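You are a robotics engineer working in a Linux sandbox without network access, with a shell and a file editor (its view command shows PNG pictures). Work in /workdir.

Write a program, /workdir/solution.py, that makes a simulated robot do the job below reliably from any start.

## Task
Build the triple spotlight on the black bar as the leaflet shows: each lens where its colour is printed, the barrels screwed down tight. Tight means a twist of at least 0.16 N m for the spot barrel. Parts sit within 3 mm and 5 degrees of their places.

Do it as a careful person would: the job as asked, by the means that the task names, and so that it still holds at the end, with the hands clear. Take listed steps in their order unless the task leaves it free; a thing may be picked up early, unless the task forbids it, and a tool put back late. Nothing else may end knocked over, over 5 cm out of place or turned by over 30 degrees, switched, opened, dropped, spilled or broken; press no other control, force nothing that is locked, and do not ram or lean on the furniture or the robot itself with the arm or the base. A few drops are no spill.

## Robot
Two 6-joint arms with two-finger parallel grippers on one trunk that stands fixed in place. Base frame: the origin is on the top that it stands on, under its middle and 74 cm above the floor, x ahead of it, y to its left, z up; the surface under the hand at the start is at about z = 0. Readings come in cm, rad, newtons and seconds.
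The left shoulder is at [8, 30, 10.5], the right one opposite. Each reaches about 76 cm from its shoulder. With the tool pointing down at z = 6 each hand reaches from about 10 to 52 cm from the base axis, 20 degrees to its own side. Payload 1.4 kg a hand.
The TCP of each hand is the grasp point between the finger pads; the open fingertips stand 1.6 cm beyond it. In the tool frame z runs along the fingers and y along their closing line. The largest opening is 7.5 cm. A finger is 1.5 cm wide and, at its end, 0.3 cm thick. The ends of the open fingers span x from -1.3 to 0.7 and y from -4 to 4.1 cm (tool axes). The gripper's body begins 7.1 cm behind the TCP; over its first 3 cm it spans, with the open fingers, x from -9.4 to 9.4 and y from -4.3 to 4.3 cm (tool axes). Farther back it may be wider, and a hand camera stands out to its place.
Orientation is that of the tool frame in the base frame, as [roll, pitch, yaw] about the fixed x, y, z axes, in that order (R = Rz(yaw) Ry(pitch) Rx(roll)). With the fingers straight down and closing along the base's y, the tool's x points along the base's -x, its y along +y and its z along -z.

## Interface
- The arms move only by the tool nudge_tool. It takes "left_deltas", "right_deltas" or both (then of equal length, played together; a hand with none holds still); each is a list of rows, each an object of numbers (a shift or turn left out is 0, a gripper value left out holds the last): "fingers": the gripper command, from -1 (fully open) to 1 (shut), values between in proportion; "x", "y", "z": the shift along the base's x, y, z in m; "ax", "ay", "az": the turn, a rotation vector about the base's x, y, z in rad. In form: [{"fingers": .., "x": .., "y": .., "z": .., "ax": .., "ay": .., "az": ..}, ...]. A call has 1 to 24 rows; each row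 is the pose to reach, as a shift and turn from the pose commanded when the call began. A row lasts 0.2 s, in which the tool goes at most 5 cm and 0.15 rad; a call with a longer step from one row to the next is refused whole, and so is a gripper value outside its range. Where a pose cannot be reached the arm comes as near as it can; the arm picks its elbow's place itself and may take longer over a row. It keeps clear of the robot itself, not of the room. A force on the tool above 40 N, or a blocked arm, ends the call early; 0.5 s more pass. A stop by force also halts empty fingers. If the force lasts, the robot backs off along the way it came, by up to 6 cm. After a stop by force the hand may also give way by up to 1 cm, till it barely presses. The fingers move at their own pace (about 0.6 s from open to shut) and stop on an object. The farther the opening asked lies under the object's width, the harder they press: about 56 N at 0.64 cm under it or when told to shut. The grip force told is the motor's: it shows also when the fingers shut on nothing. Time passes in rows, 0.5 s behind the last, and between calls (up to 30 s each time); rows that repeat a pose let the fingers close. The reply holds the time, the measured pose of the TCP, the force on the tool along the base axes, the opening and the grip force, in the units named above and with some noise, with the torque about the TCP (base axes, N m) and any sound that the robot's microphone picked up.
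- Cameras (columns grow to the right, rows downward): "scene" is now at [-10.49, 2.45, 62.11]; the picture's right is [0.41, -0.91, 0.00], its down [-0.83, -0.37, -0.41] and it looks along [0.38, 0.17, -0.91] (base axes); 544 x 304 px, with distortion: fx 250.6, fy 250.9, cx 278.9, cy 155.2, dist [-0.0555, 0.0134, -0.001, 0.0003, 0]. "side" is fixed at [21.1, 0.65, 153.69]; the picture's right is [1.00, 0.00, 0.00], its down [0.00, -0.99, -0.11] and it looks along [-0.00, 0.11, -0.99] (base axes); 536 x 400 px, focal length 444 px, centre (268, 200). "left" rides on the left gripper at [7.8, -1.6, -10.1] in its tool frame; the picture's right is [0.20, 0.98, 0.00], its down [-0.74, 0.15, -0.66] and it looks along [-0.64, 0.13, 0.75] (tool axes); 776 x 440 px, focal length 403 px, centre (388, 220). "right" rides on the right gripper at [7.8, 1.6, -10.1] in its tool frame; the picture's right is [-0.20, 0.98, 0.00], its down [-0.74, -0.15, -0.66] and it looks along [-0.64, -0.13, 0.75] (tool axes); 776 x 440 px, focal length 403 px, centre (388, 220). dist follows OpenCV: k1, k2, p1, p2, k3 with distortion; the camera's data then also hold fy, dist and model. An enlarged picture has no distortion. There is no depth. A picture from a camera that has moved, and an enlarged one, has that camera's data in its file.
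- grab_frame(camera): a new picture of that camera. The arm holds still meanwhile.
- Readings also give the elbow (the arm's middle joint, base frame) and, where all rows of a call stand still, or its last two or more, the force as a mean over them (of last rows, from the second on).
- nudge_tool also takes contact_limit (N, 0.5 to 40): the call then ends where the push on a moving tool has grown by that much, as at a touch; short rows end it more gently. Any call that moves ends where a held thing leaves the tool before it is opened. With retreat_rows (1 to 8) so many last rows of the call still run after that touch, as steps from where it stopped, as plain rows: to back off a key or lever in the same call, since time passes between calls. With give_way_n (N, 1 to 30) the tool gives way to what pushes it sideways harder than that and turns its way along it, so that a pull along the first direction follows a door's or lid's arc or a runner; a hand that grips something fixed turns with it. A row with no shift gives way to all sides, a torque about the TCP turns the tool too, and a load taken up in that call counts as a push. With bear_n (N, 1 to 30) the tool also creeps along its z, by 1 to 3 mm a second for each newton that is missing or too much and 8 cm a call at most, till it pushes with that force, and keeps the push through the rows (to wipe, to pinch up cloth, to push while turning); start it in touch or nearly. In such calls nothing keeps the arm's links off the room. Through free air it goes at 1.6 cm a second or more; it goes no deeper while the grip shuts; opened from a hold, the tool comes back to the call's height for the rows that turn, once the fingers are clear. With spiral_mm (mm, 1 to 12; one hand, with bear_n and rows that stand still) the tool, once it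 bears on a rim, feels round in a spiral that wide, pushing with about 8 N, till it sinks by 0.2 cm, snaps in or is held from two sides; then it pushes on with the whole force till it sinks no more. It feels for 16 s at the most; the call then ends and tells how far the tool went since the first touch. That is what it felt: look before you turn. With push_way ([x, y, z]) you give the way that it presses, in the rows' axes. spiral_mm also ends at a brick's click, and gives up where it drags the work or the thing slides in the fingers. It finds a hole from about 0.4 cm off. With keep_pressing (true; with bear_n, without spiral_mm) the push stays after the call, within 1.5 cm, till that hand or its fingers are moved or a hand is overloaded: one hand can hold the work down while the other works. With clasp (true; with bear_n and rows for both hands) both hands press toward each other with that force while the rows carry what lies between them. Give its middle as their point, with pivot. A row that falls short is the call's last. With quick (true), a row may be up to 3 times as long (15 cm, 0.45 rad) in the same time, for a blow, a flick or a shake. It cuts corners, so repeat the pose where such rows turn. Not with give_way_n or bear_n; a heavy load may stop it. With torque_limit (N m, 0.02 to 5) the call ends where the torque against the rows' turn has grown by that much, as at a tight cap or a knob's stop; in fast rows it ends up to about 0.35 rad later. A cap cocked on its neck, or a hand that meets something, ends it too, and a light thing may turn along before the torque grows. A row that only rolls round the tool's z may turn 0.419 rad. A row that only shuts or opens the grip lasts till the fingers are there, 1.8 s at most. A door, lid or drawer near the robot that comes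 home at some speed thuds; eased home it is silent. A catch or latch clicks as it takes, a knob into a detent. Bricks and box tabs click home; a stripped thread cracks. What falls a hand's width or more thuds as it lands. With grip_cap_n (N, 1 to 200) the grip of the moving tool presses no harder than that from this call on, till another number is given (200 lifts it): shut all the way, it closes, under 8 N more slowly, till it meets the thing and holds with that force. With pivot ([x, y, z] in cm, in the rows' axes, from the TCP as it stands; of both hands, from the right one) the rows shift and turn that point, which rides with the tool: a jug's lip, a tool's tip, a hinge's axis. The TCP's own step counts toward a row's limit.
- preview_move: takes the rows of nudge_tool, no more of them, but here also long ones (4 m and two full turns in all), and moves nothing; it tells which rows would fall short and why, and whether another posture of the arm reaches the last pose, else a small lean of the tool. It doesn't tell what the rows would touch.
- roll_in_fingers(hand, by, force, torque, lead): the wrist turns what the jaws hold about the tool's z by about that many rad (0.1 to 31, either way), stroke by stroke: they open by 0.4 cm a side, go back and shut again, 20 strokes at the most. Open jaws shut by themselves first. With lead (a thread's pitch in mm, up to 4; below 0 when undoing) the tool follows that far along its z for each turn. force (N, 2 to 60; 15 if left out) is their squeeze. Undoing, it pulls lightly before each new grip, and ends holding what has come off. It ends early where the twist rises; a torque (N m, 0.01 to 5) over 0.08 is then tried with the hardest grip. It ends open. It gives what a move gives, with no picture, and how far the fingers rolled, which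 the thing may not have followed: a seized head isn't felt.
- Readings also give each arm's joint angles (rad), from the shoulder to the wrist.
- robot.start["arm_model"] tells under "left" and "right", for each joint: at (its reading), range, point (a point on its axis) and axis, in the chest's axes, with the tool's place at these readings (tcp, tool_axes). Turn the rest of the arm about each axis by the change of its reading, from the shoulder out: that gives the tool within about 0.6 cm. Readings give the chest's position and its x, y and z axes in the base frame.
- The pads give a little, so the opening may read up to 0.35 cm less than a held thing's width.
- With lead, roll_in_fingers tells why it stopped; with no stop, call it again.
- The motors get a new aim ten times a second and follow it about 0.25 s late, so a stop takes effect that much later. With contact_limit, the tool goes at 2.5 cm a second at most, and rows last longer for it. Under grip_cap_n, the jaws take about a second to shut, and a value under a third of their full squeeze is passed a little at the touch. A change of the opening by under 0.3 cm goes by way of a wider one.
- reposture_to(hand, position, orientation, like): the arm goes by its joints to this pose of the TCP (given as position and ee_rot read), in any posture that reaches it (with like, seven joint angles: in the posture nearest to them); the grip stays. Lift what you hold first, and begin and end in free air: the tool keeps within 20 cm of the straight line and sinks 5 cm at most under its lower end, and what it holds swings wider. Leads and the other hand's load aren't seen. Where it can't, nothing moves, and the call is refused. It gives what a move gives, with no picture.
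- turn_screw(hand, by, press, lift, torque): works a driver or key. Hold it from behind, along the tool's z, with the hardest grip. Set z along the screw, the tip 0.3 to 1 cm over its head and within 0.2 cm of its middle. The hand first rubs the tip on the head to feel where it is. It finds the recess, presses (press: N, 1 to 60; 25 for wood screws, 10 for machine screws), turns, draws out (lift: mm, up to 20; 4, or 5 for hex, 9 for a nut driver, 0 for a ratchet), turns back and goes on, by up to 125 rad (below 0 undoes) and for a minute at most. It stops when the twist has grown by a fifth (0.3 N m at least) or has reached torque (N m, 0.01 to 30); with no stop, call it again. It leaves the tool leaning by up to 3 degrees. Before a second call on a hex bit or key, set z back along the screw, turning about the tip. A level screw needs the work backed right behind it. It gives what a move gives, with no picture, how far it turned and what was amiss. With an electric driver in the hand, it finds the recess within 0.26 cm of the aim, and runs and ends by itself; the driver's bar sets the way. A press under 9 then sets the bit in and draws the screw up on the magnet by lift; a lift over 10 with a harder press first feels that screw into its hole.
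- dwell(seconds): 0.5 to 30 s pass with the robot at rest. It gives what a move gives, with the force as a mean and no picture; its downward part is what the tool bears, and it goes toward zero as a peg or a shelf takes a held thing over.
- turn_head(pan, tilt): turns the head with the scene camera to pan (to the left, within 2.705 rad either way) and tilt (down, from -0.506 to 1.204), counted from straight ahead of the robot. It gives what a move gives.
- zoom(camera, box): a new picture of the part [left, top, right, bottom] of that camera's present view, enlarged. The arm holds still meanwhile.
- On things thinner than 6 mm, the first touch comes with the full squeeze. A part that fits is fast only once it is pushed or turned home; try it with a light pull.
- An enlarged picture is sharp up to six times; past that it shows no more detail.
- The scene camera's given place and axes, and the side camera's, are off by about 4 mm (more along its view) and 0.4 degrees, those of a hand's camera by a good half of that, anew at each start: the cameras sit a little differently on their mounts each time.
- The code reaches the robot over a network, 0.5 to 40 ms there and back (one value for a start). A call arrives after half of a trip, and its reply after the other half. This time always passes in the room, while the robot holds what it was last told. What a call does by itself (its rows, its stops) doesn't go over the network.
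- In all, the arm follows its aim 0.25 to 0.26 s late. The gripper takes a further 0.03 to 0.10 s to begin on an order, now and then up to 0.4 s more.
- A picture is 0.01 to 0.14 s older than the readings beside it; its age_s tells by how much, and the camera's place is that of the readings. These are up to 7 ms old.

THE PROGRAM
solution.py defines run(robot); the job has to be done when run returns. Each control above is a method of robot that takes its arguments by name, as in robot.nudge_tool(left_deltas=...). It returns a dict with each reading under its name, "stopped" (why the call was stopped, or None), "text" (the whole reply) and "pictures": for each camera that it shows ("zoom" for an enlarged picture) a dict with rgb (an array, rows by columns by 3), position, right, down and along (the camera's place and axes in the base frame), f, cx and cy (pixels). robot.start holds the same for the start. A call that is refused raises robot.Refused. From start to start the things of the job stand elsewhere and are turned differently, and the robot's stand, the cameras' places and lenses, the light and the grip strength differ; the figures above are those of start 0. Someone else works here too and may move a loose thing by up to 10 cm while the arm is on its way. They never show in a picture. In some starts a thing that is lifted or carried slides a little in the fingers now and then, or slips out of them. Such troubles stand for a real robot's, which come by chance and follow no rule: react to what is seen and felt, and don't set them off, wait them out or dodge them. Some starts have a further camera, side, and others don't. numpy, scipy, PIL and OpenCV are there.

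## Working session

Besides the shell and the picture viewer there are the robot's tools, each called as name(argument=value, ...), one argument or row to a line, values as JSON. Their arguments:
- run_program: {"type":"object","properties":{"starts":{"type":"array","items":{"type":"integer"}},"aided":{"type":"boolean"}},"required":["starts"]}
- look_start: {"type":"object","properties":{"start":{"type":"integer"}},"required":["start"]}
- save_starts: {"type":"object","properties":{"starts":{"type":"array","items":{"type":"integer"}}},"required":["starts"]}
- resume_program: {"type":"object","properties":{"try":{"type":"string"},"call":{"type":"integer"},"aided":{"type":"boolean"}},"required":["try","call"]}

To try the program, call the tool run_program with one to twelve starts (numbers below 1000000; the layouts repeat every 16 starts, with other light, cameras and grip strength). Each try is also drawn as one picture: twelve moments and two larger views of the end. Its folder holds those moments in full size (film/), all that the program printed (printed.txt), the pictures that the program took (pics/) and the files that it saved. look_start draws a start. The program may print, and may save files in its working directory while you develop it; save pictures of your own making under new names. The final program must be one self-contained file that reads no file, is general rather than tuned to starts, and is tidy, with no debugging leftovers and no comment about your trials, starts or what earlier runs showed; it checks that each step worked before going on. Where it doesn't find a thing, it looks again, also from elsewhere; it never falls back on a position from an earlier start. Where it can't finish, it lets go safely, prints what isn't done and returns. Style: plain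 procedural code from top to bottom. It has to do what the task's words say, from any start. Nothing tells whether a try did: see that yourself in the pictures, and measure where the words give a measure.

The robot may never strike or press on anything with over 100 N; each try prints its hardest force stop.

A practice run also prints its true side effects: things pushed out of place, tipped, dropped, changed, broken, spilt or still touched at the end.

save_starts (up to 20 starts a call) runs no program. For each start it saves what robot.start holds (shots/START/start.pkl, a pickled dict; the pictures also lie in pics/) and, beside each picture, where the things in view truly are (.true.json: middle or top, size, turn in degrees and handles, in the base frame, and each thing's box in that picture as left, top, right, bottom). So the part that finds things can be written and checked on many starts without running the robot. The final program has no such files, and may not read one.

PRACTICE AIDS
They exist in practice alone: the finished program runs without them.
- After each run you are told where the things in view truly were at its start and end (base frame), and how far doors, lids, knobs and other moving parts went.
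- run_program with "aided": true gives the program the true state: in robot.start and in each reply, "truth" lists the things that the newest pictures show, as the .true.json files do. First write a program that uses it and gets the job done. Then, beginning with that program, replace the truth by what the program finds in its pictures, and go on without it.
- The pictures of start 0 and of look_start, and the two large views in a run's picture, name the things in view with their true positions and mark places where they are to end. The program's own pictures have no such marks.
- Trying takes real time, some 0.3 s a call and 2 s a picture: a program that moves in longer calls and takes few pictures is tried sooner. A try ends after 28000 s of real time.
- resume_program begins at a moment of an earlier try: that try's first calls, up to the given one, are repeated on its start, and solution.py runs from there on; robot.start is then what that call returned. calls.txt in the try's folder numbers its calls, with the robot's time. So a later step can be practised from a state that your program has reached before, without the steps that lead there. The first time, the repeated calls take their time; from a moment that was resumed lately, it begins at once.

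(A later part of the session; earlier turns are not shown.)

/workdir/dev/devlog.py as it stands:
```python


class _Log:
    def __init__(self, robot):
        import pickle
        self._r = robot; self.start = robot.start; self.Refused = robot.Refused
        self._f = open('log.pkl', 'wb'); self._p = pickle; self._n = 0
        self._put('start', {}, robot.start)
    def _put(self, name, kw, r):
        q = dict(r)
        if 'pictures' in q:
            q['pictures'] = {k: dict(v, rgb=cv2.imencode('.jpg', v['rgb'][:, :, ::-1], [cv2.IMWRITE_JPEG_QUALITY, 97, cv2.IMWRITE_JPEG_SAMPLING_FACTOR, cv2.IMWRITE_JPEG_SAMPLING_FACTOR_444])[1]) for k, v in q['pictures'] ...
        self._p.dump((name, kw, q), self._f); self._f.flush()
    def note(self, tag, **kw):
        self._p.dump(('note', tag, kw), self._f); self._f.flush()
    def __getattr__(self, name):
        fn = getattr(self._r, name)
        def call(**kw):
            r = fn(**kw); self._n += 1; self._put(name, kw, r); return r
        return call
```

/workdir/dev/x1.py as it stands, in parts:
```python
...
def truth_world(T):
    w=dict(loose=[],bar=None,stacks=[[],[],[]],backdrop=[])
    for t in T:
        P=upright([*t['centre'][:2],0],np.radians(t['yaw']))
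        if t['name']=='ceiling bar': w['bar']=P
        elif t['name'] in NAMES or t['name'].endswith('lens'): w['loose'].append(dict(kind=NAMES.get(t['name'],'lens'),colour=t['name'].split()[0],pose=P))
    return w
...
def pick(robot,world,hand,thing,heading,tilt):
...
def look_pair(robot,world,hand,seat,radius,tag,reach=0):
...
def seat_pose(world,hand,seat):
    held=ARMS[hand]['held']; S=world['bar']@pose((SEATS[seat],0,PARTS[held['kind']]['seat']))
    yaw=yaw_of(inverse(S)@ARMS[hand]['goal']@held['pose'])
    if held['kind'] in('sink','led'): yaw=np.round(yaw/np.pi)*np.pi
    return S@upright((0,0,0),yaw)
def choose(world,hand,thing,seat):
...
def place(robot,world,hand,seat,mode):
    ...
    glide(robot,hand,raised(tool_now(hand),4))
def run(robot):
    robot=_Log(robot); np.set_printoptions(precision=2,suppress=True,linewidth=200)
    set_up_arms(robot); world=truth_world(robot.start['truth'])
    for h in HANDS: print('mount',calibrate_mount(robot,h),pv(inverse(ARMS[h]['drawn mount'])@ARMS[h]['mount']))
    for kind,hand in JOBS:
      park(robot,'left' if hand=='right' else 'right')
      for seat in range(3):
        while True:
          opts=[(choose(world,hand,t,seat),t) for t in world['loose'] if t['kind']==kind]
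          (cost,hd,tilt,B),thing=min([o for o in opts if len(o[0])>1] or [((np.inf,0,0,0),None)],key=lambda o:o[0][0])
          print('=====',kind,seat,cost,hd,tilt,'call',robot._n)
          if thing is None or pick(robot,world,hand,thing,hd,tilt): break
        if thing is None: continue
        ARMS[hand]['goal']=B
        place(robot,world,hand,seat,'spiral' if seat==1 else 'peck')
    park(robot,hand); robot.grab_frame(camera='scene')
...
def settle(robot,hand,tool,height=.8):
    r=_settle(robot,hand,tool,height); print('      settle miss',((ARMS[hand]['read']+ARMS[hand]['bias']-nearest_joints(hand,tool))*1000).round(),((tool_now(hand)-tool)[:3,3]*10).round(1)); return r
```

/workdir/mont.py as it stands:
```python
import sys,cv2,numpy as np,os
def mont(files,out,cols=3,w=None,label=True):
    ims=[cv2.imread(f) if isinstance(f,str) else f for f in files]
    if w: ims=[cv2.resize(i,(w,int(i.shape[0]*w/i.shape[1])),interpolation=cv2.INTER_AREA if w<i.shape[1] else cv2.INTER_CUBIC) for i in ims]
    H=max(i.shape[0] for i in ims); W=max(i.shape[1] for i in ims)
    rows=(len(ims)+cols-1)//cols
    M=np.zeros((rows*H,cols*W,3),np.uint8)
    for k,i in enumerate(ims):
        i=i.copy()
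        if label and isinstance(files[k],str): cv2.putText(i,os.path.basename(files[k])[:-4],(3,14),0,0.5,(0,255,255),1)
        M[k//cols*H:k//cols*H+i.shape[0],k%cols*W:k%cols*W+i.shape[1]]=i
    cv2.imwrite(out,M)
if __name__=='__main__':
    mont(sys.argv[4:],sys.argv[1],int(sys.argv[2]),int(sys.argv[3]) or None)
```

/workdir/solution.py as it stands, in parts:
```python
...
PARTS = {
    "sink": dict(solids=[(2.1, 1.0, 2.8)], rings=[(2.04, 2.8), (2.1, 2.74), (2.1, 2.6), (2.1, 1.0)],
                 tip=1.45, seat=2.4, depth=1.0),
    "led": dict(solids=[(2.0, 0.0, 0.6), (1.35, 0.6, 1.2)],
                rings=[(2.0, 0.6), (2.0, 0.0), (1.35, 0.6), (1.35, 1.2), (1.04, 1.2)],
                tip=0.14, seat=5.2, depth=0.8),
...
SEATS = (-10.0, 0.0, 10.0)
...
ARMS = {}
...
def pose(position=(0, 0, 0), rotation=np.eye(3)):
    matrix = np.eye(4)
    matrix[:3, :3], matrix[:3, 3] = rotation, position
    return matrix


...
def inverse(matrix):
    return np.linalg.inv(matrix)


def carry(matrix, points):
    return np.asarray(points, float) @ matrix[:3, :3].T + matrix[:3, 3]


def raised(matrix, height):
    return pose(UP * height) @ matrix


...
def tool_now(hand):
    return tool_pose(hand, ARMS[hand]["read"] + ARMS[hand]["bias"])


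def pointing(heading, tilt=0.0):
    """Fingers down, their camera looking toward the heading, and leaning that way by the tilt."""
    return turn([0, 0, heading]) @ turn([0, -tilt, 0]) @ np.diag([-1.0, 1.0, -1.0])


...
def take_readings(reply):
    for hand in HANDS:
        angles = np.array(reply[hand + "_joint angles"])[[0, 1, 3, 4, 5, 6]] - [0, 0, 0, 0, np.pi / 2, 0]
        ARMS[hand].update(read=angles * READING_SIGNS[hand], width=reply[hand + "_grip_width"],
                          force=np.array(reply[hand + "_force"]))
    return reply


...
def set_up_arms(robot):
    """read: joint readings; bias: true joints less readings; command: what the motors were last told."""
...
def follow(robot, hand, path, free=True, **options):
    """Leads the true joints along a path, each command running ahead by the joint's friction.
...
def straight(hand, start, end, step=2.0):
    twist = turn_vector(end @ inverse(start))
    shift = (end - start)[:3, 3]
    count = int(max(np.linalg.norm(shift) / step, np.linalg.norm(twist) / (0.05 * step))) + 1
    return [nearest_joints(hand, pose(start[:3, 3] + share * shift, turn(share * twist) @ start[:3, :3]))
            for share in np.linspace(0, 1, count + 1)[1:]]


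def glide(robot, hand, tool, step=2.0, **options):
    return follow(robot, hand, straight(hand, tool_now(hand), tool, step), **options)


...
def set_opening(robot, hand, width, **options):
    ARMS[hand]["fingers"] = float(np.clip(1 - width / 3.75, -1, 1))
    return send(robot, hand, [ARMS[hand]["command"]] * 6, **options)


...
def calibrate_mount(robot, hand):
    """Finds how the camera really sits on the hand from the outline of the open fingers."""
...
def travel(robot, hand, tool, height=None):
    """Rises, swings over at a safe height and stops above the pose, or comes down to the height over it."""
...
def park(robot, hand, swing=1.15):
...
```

View /workdir/runs/012_start9/film.png

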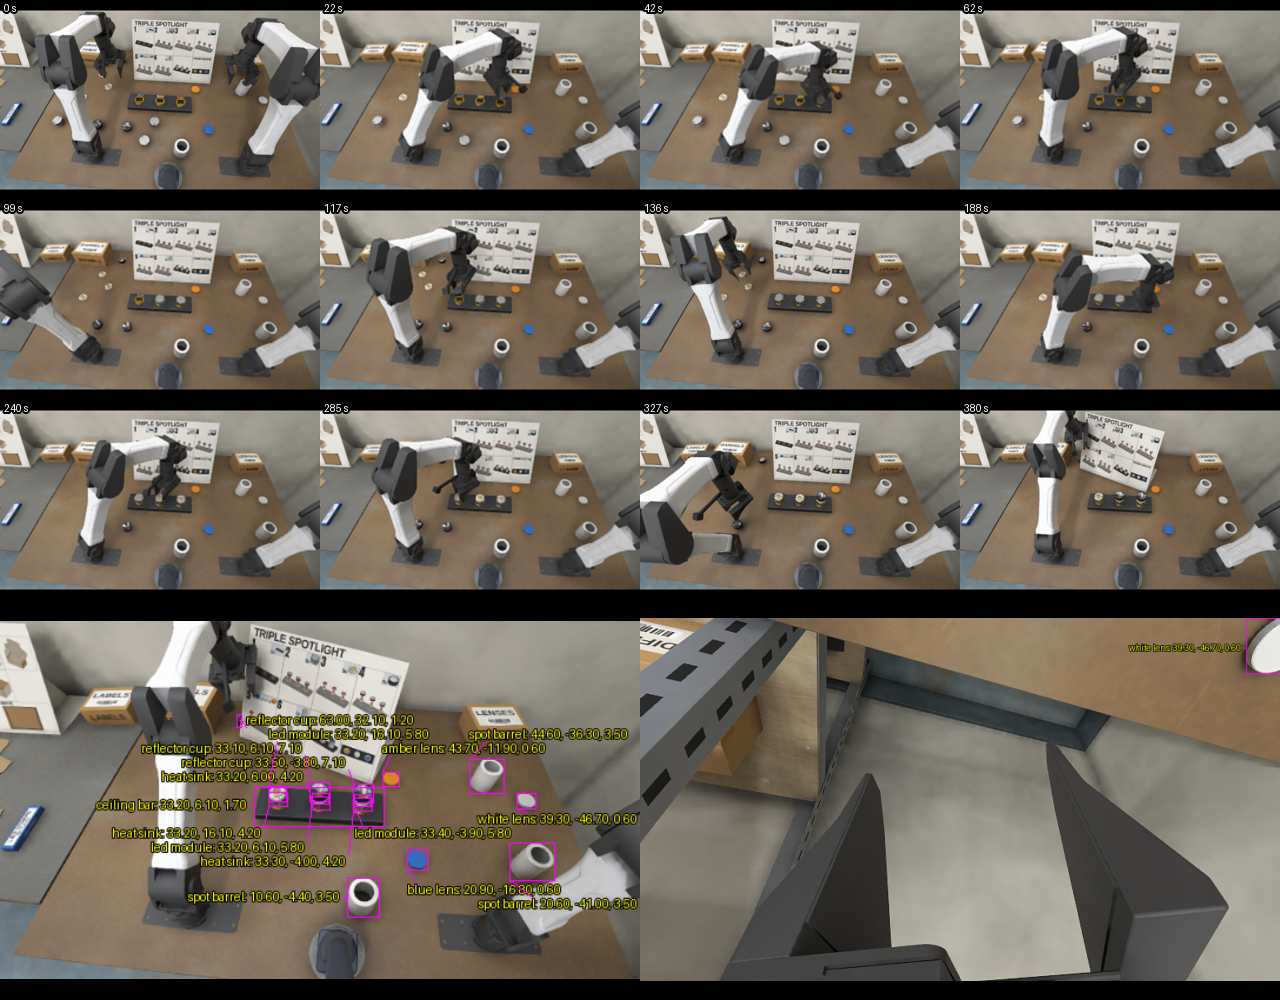

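```bash
cd /workdir && python3 - <<'E'
s=open('dev/x1.py').read()
a=s.index("def run(robot):")
s=s[:a]+'''def said(r): return [l for l in r['text'].split('\\n') if not l.startswith(('left_','right_','chest','head'))]
def tr(robot,cam):
    return [(t['name'][:6],t['centre'],t['yaw'],t['tilt']) for t in robot.grab_frame(camera=cam)['truth'] if t['name'] in('spot barrel','ceiling bar') and abs(t['centre'][0]-33)<3 and abs(t['centre'][1]-3)<10]
def world_now(robot):
    T={}
    for cam in('scene','side'):
        for t in robot.grab_frame(camera=cam)['truth']: T[(t['name'],tuple(t['centre']))]=t
    w=truth_world(T.values())
    for k in PARTS:
        for t in list(w['loose']):
            p=carry(inverse(w['bar']),t['pose'][:3,3])
            for i,x in enumerate(SEATS):
                if t['kind']==k and np.hypot(p[0]-x,p[1])<1: w['stacks'][i].append(k); w['loose']=[o for o in w['loose'] if o is not t]
    return w
def place_barrel(robot,world,hand,seat):
    arm=ARMS[hand]; held=arm['held']; kind='barrel'; depth=6.6
    goal=lambda: seat_pose(world,hand,seat)@inverse(held['pose'])
    travel(robot,hand,goal()@pose((0,5,0)),depth+2); look_pair(robot,world,hand,seat,100,'over',2.5)
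    settle(robot,hand,raised(goal(),depth+.5)); look_pair(robot,world,hand,seat,100,'hover')
    settle(robot,hand,raised(goal(),depth-1),1.6); look_pair(robot,world,hand,seat,100,'in')
    r=follow(robot,hand,straight(hand,tool_now(hand),raised(goal(),0.3),.4),free=False); look_pair(robot,world,hand,seat,100,'down'); print(r[hand+'_force'],said(r),tr(robot,'scene'),'call',robot._n)
    for i in range(4):
        r=robot.roll_in_fingers(hand=hand,by=4,force=15,torque=0.25,lead=1.5); take_readings(r); print(r[hand+'_position'],r[hand+'_force'],r[hand+'_wrist_torque'],said(r),tr(robot,'scene'),robot._n)
    arm['command']=arm['read'].copy(); arm['fingers']=-1; arm['held']=None; world['stacks'][seat].append(kind)
    set_opening(robot,hand,7.5); glide(robot,hand,raised(tool_now(hand),5))
def run(robot):
    robot=_Log(robot); np.set_printoptions(precision=2,suppress=True,linewidth=200)
    robot.start=dict(robot.start); robot.start['pictures']={c:robot.grab_frame(camera=c)['pictures'][c] for c in('left','right','scene')}
    robot.start['arm_model']={h:dict(point=[[6,y,0],[8,y,0]]) for h,y in(('left',30),('right',-30))}
    set_up_arms(robot); park(robot,'left'); world=world_now(robot); print(world['stacks'])
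    hand='right'; travel(robot,hand,pose((30,-30,14),pointing(0))); print(calibrate_mount(robot,hand))
    for kind in('lens','barrel'):
      for seat in range(2):
        while True:
          opts=[(choose(world,hand,t,seat),t) for t in world['loose'] if t['kind']==kind and t['pose'][0,3]<43]
          (cost,hd,tilt,B),thing=min([o for o in opts if len(o[0])>1] or [((np.inf,0,0,0),None)],key=lambda o:o[0][0])
          print('=====',kind,seat,cost,hd,tilt,'call',robot._n)
          if thing is None or pick(robot,world,hand,thing,hd,tilt): break
        if thing is None: continue
        ARMS[hand]['goal']=B
        place(robot,world,hand,seat,'peck') if kind=='lens' else place_barrel(robot,world,hand,seat)
    park(robot,hand); robot.grab_frame(camera='scene')
'''
open('dev/x2.py','w').write(s)
E
cat src/*.py dev/devlog.py dev/x2.py > solution.py; python3 -c "import solution"
```

```text
(no output)
```

resume_program(
  try="012_start9",
  call=190,
  aided=true,
)

```text
start 9: the program ran to its end; ended at 816 s after 120 calls; force stops 0; side effects: none; picture: runs/013_start9/film.png
truly, at the start (base frame, cm): ceiling bar middle [33.2, 6.1, 1.7], turned 90.0 degrees; heat sink middle [13.3, 10.8, 1.8], turned -142.0 degrees; led module middle [42.4, 35.0, 0.6], turned -67.0 degrees; reflector cup middle [19.3, 19.5, 1.2], turned 18.0 degrees; amber lens middle [43.7, -11.9, 0.6], turned -137.0 degrees; heat sink middle [19.4, 52.1, 1.8], turned 160.0 degrees; led module middle [34.3, 46.4, 0.6], turned 169.0 degrees; reflector cup middle [19.3, 33.3, 1.2], turned -142.0 degrees; white lens middle [39.3, -46.7, 0.6], turned -99.0 degrees; heat sink middle [22.4, 7.5, 1.8], turned 4.0 degrees; led module middle [51.2, 41.2, 0.6],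 turned -107.0 degrees; reflector cup middle [63.0, 32.1, 1.2], turned 144.0 degrees; blue lens middle [20.9, -16.8, 0.6], turned 111.0 degrees; spot barrel middle [10.6, -4.4, 3.5], turned 28.0 degrees; spot barrel middle [44.6, -36.3, 3.5], turned -141.0 degrees; spot barrel middle [20.6, -41.0, 3.5], turned -60.0 degrees
truly, at the end (base frame, cm): ceiling bar middle [33.7, 5.9, 1.7], turned 88.0 degrees; heat sink middle [33.7, 5.9, 4.2], turned -92.0 degrees; reflector cup middle [33.6, -4.1, 7.1], turned -32.0 degrees; amber lens middle [43.7, -11.9, 0.6], turned -137.0 degrees; heat sink middle [34.0, 15.9, 4.2], turned 88.0 degrees; led module middle [33.7, 6.0, 5.8], turned 88.0 degrees; reflector cup middle [42.2, -3.4, 1.2], turned 42.0 degrees; white lens middle [45.9, 2.2, 0.6], turned 117.0 degrees; led module middle [34.0, 15.9, 5.8], turned 88.0 degrees; reflector cup middle [63.0, 32.1, 1.2], turned 144.0 degrees; blue lens middle [33.6, -4.1, 8.4], turned 19.0 degrees; spot barrel middle [33.4, -4.1, 6.3], turned -106.0 degrees; spot barrel middle [44.6, -36.3, 3.5], turned -141.0 degrees; spot barrel middle [33.7, 5.9, 6.3], turned -158.0 degrees; strip pack middle [21.5, 78.5, 0.8], turned 3.0 degrees; supply carton middle [64.5, 49.5, 4.5], turned -93.0 degrees
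5  0.1   0.35 -0.32]
at conf 0.58 change [-0.07  0.44 -0.32  0.07  0.04  0.  ]
   bias [-25. -87.  41.   7. -25. -26.]
   miss [ 0.39 -0.27  1.83] [-0.86  0.34 -1.65 -0.2  -0.31 -0.15]
at conf 0.60 change [ 0.05 -0.21 -0.08 -0.04  0.01 -0.  ]
   bias [-25. -88.  41.   7. -26. -27.]
   miss [0.02 1.36 0.18] [ 1.23  0.26 -0.57 -0.3  -0.11 -0.11]
grip 5.51 24.4
over conf 0.75 0.42 inhand [ 0.47 -0.01 -1.16  0.27  0.3   0.01] bar [-2.86  0.58 32.69 -4.05  0.26 -1.23]
   rel [19.58 48.32 53.12  5.13  1.44  0.36] bias [ -51. -100.  183.  -92.  -95.  -34.]
hover conf 0.70 0.47 inhand [-0.22 -0.11  0.43 -0.23 -0.13 -0.  ] bar [-1.49  1.93  1.89 -0.1   0.13 -0.03]
   rel [ 2.87 -4.54 67.14 -0.21 -0.14  0.02] bias [ -52. -104.  196. -103.  -98.  -35.]
in conf 0.70 0.58 inhand [ 0.58 -0.57 -0.39 -0.14  0.39 -0.02] bar [ 1.78  0.12 -3.26  0.29 -0.13  0.85]
   rel [ 0.18 -0.67 59.57 -0.55  0.36 -0.4 ] bias [ -50. -102.  180.  -90.  -92.  -34.]
down conf 0.69 0.27 inhand [-0.12  0.15  0.1   0.11 -0.02 -0.  ] bar [-0.57 -1.12 -1.64  0.05  0.69  0.54]
   rel [-2.5   2.16  2.47  0.41 -0.42 -0.01] bias [ -52. -112.  191. -100.  -98.  -35.]
[1.3, 1.6, 0.9] ['time: 562.7', "right joints allow a turn about the tool's z of: [2.094, -2.094]"] [('ceilin', [33.2, 6.1, 1.7], 90.0, 0), ('spot b', [33.3, -3.9, 6.3], -104.0, 0), ('spot b', [32.7, 6.4, 6.6], 66.0, 6)] call 108
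[32.74, 4.89, 8.43] [1.3, 2.4, 1.1] [-0.02, -0.06, 0.02] ['time: 631.4', 'fingers rolled: 1.536', 'strokes: 2'] [('ceilin', [33.2, 6.1, 1.7], 90.0, 0), ('spot b', [33.3, -3.9, 6.3], -104.0, 0), ('spot b', [33.2, 6.1, 6.3], -5.0, 0)] 110
[36.19, 4.56, 7.89] [-0.6, -0.5, -1.4] [-0.33, -0.01, 0.21] ['time: 703.0', 'fingers rolled: 3.299', 'strokes: 4', 'stopped: the twist at the wrist rose to the torque asked for'] [('ceilin', [33.7, 5.9, 1.7], 88.0, 0), ('spot b', [33.4, -4.1, 6.3], -112.0, 0), ('spot b', [33.7, 5.9, 6.3], 178.0, 0)] 112
[35.63, 3.78, 8.0] [-0.7, 0.5, 3.3] [-0.44, 0.11, -0.03] ['time: 744.1', 'stopped: the force on the tool changed by as much as was asked; the commanded pose is now the measured one', 'fingers rolled: 0.14', 'strokes: 1'] [('ceilin', [33.7, 5.9, 1.7], 88.0, 0), ('spot b', [33.4, -4.1, 6.3], -101.0, 0), ('spot b', [33.7, 5.9, 6.3], -165.0, 0)] 114
[35.09, 3.43, 7.95] [-0.2, 0.3, 0.2] [-0.01, 0.04, -0.02] ['time: 807.5', 'fingers rolled: 0.122', 'strokes: 3'] [('ceilin', [33.7, 5.9, 1.7], 88.0, 0), ('spot b', [33.4, -4.1, 6.3], -106.0, 0), ('spot b', [33.7, 5.9, 6.3], -158.0, 0)] 116
```

```bash
cd /workdir && grep -vE "^   bias|^near|^at|^   miss" runs/013_start9/printed.txt | cut -c1-330 | sed 's/; the commanded pose is now the measured one//; s/stopped in row . (right hand): //' | head -62; cd runs/013_start9; python3 ../../mont.py ../../pics/a.png 3 640 $(ls o0*.jpg | grep -E "over|hover|_in|down" | head -12)
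```

```text
[['sink', 'led', 'cup'], ['sink', 'led', 'cup'], ['sink', 'led']]
True
===== lens 0 0.1471441459984459 0.7257674502662779 0 call 8
far conf 0.88 change [-8.99  6.45  2.32  3.06  0.95 -0.04]
grip 4.26 23.8
over conf 0.81 0.64 inhand [-0.93  0.05 -0.55  0.27  0.21  0.01] bar [-10.03 -15.12   6.88   1.37   0.5   -4.61]
   rel [-6.03 13.63 38.41  0.6  -2.97  0.01] bias [   0.  -85.  124. -124.    4.   -0.]
hover conf 0.85 0.61 inhand [-0.03 -0.01  0.03 -0.08  0.19 -0.  ] bar [ 1.64  0.27 -0.67 -0.28  0.47 -0.04]
   rel [ 1.73 -4.08  6.   -0.25  0.15 -0.14] bias [  -4.  -87.  129. -129.   -6.   -4.]
peck conf 0.86 0.53 inhand [ 0.02  0.    0.05 -0.05 -0.09  0.  ] bar [-0.45  1.11 -1.18  0.45  0.54 -0.12]
   rel [ 1.04 -0.24 -0.24 -0.05 -0.91 -0.01] bias [  -5.  -99.  145. -145.   -8.   -5.]
   F [0.4, 0.3, 4.9] None
[] [2.4, 0.4, 10.8]
home conf 0.84 0.54 inhand [ 0.   -0.01 -0.02  0.02  0.01  0.  ] bar [-0.29 -0.21 -0.69  0.55  0.78 -0.22]
   rel [ 0.66 -0.3  -1.38  0.58 -2.18  0.01] bias [  -6. -115.  171. -172.  -12.   -7.]
===== lens 1 1.0764053880284004 -0.4640077962826257 0.3 call 28
far conf 0.84 change [-6.46  6.47 -4.31  3.46 -0.28 -0.28]
grip 4.26 24.4
over conf 0.79 0.69 inhand [-0.26 -0.19 -0.37 -0.13  0.27  0.01] bar [-2.17 16.12 10.66  1.05 -0.81  0.72]
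   rel [ 6.78  8.13 35.86 -0.42 -0.33  0.87] bias [  11.  -83.  157. -132.   33.   -2.]
hover conf 0.84 0.31 inhand [ 0.12  0.24 -0.22  0.03 -0.07  0.  ] bar [ 0.78  0.78 -0.48  0.1  -0.43 -0.67]
   rel [ 3.06 -0.03  2.7  -1.26 -0.63 -0.37] bias [  13.  -76.  144. -120.   39.   -1.]
peck conf 0.77 0.35 inhand [ 0.15  0.21 -0.17  0.05 -0.1  -0.  ] bar [-3.81  2.92  4.14 -0.13  0.96 -0.68]
   rel [ 1.95  5.39 -2.92  1.59  0.18 -0.36] bias [   9.  -92.  186. -160.   27.   -2.]
   F [3.5, 4.6, 3.0] None
[] [3.8, 3.1, 3.8]
home conf 0.80 0.37 inhand [ 0.08  0.13 -0.11  0.07 -0.07 -0.  ] bar [ 0.04 -0.21 -0.18 -0.28  0.54  0.  ]
   rel [ 2.58  6.42 -3.23  3.09  0.24 -0.87] bias [   5.  -98.  196. -169.   17.   -2.]
===== barrel 0 1.239079252283457 1.5428318853770255 0.3 call 53
far conf 0.31 change [-12.51 -38.37   0.77  -4.17   0.83  -0.46]
grip 5.35 24.3
over conf 0.84 0.71 inhand [ 0.55 -1.83 -0.29  0.17  0.27  0.01] bar [-13.16  -5.15  17.47  -0.42  -1.1    1.76]
   rel [-52.67  34.3   68.76  -1.26   0.29  -0.52] bias [   5. -103.  149.  -89.   14.    1.]
hover conf 0.74 0.43 inhand [-0.16 -0.09  0.21  0.26 -0.24  0.01] bar [ 0.87 -1.42 -2.44 -0.01 -0.04 -0.02]
   rel [-5.01  0.24 71.61  0.17  0.23  0.13] bias [   6. -100.  135.  -77.   15.    1.]
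in conf 0.86 0.44 inhand [-0.    0.05 -0.53 -0.63  0.23  0.01] bar [ 0.01  0.55 -0.08 -0.05  0.1  -0.1 ]
   rel [-2.47  0.9  63.01  0.19 -0.09 -0.01] bias [   5. -100.  136.  -79.   13.    1.]
down conf 0.80 0.45 inhand [ 1.28 -1.09  0.26 -0.97 -0.93  0.01] bar [ 1.34 -2.32 -2.4  -1.8  -0.56  0.28]
   rel [-7.71  1.02  5.65 -1.43  2.34  0.51] bias [ -3. -74.  87. -26.  -4.  -3.]
[-0.6, 1.9, 6.8] ['time: 487.2', "right joints allow a turn about the tool's z of: [2.094, -2.094]"] [('ceilin', [33.2, 6.1, 1.7], 90.0, 0), ('spot b', [33.3, -3.9, 6.4], -17.0, 0)] call 75
[31.61, -2.13, 10.54] [-0.4, -0.3, 2.7] [-0.01, 0.09, -0.04] ['time: 512.8', 'fingers rolled: 1.745', 'strokes: 2', 'stopped: the grip shut on nothing'] [('ceilin', [33.2, 6.1, 1.7], 90.0, 0), ('spot b', [33.3, -3.9, 6.3], -103.0, 0)] 77
[31.61, -2.13, 10.54] [-1.4, 1.8, 1.4] [0.0, 0.06, 0.0] ['time: 514.9', 'fingers rolled: 0.0', 'strokes: 0', 'stopped: the jaws are shut, and hold nothing'] [('ceilin', [33.2, 6.1, 1.7], 90.0, 0), ('spot b', [33.3, -3.9, 6.3], -103.0, 0)] 79
[31.61, -2.13, 10.54] [0.0, 1.1, 2.6] [-0.03, 0.08, -0.04] ['time: 517.0', 'fingers rolled: 0.0', 'strokes: 0', 'stopped: the jaws are shut, and hold nothing'] [('ceilin', [33.2, 6.1, 1.7], 90.0, 0), ('spot b', [33.3, -3.9, 6.3], -103.0, 0)] 81
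[31.61, -2.13, 10.54] [-0.9, 0.5, 3.1] [0.0, 0.06, 0.02] ['time: 519.0', 'fingers rolled: 0.0', 'strokes: 0', 'stopped: the jaws are shut, and hold nothing'] [('ceilin', [33.2, 6.1, 1.7], 90.0, 0), ('spot b', [33.3, -3.9, 6.3], -103.0, 0)] 83
===== barrel 1 1.3956998188462542 -1.3940484541135574 0.3 call 85
far conf 0.96 change [-21.     2.46 -13.79   1.55   4.31   0.46]
grip 5.51 24.4
over conf 0.75 0.42 inhand [ 0.47 -0.01 -1.16  0.27  0.3   0.01] bar [-2.86  0.58 32.69 -4.05  0.26 -1.23]
   rel [19.58 48.32 53.12  5.13  1.44  0.36] bias [ -51. -100.  183.  -92.  -95.  -34.]
hover conf 0.70 0.47 inhand [-0.22 -0.11  0.43 -0.23 -0.13 -0.  ] bar [-1.49  1.93  1.89 -0.1   0.13 -0.03]
   rel [ 2.87 -4.54 67.14 -0.21 -0.14  0.02] bias [ -52. -104.  196. -103.  -98.  -35.]
in conf 0.70 0.58 inhand [ 0.58 -0.57 -0.39 -0.14  0.39 -0.02] bar [ 1.78  0.12 -3.26  0.29 -0.13  0.85]
   rel [ 0.18 -0.67 59.57 -0.55  0.36 -0.4 ] bias [ -50. -102.  180.  -90.  -92.  -34.]
down conf 0.69 0.27 inhand [-0.12  0.15  0.1   0.11 -0.02 -0.  ] bar [-0.57 -1.12 -1.64  0.05  0.69  0.54]
   rel [-2.5   2.16  2.47  0.41 -0.42 -0.01] bias [ -52. -112.  191. -100.  -98.  -35.]
[1.3, 1.6, 0.9] ['time: 562.7', "right joints allow a turn about the tool's z of: [2.094, -2.094]"] [('ceilin', [33.2, 6.1, 1.7], 90.0, 0), ('spot b', [33.3, -3.9, 6.3], -104.0, 0), ('spot b', [32.7, 6.4, 6.6], 66.0, 6)] call 108
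[32.74, 4.89, 8.43] [1.3, 2.4, 1.1] [-0.02, -0.06, 0.02] ['time: 631.4', 'fingers rolled: 1.536', 'strokes: 2'] [('ceilin', [33.2, 6.1, 1.7], 90.0, 0), ('spot b', [33.3, -3.9, 6.3], -104.0, 0), ('spot b', [33.2, 6.1, 6.3], -5.0, 0)] 110
[36.19, 4.56, 7.89] [-0.6, -0.5, -1.4] [-0.33, -0.01, 0.21] ['time: 703.0', 'fingers rolled: 3.299', 'strokes: 4', 'stopped: the twist at the wrist rose to the torque asked for'] [('ceilin', [33.7, 5.9, 1.7], 88.0, 0), ('spot b', [33.4, -4.1, 6.3], -112.0, 0), ('spot b', [33.7, 5.9, 6.3], 178.0, 0)] 112
[35.63, 3.78, 8.0] [-0.7, 0.5, 3.3] [-0.44, 0.11, -0.03] ['time: 744.1', 'stopped: the force on the tool changed by as much as was asked', 'fingers rolled: 0.14', 'strokes: 1'] [('ceilin', [33.7, 5.9, 1.7], 88.0, 0), ('spot b', [33.4, -4.1, 6.3], -101.0, 0), ('spot b', [33.7, 5.9, 6.3]
[35.09, 3.43, 7.95] [-0.2, 0.3, 0.2] [-0.01, 0.04, -0.02] ['time: 807.5', 'fingers rolled: 0.122', 'strokes: 3'] [('ceilin', [33.7, 5.9, 1.7], 88.0, 0), ('spot b', [33.4, -4.1, 6.3], -106.0, 0), ('spot b', [33.7, 5.9, 6.3], -158.0, 0)] 116
```

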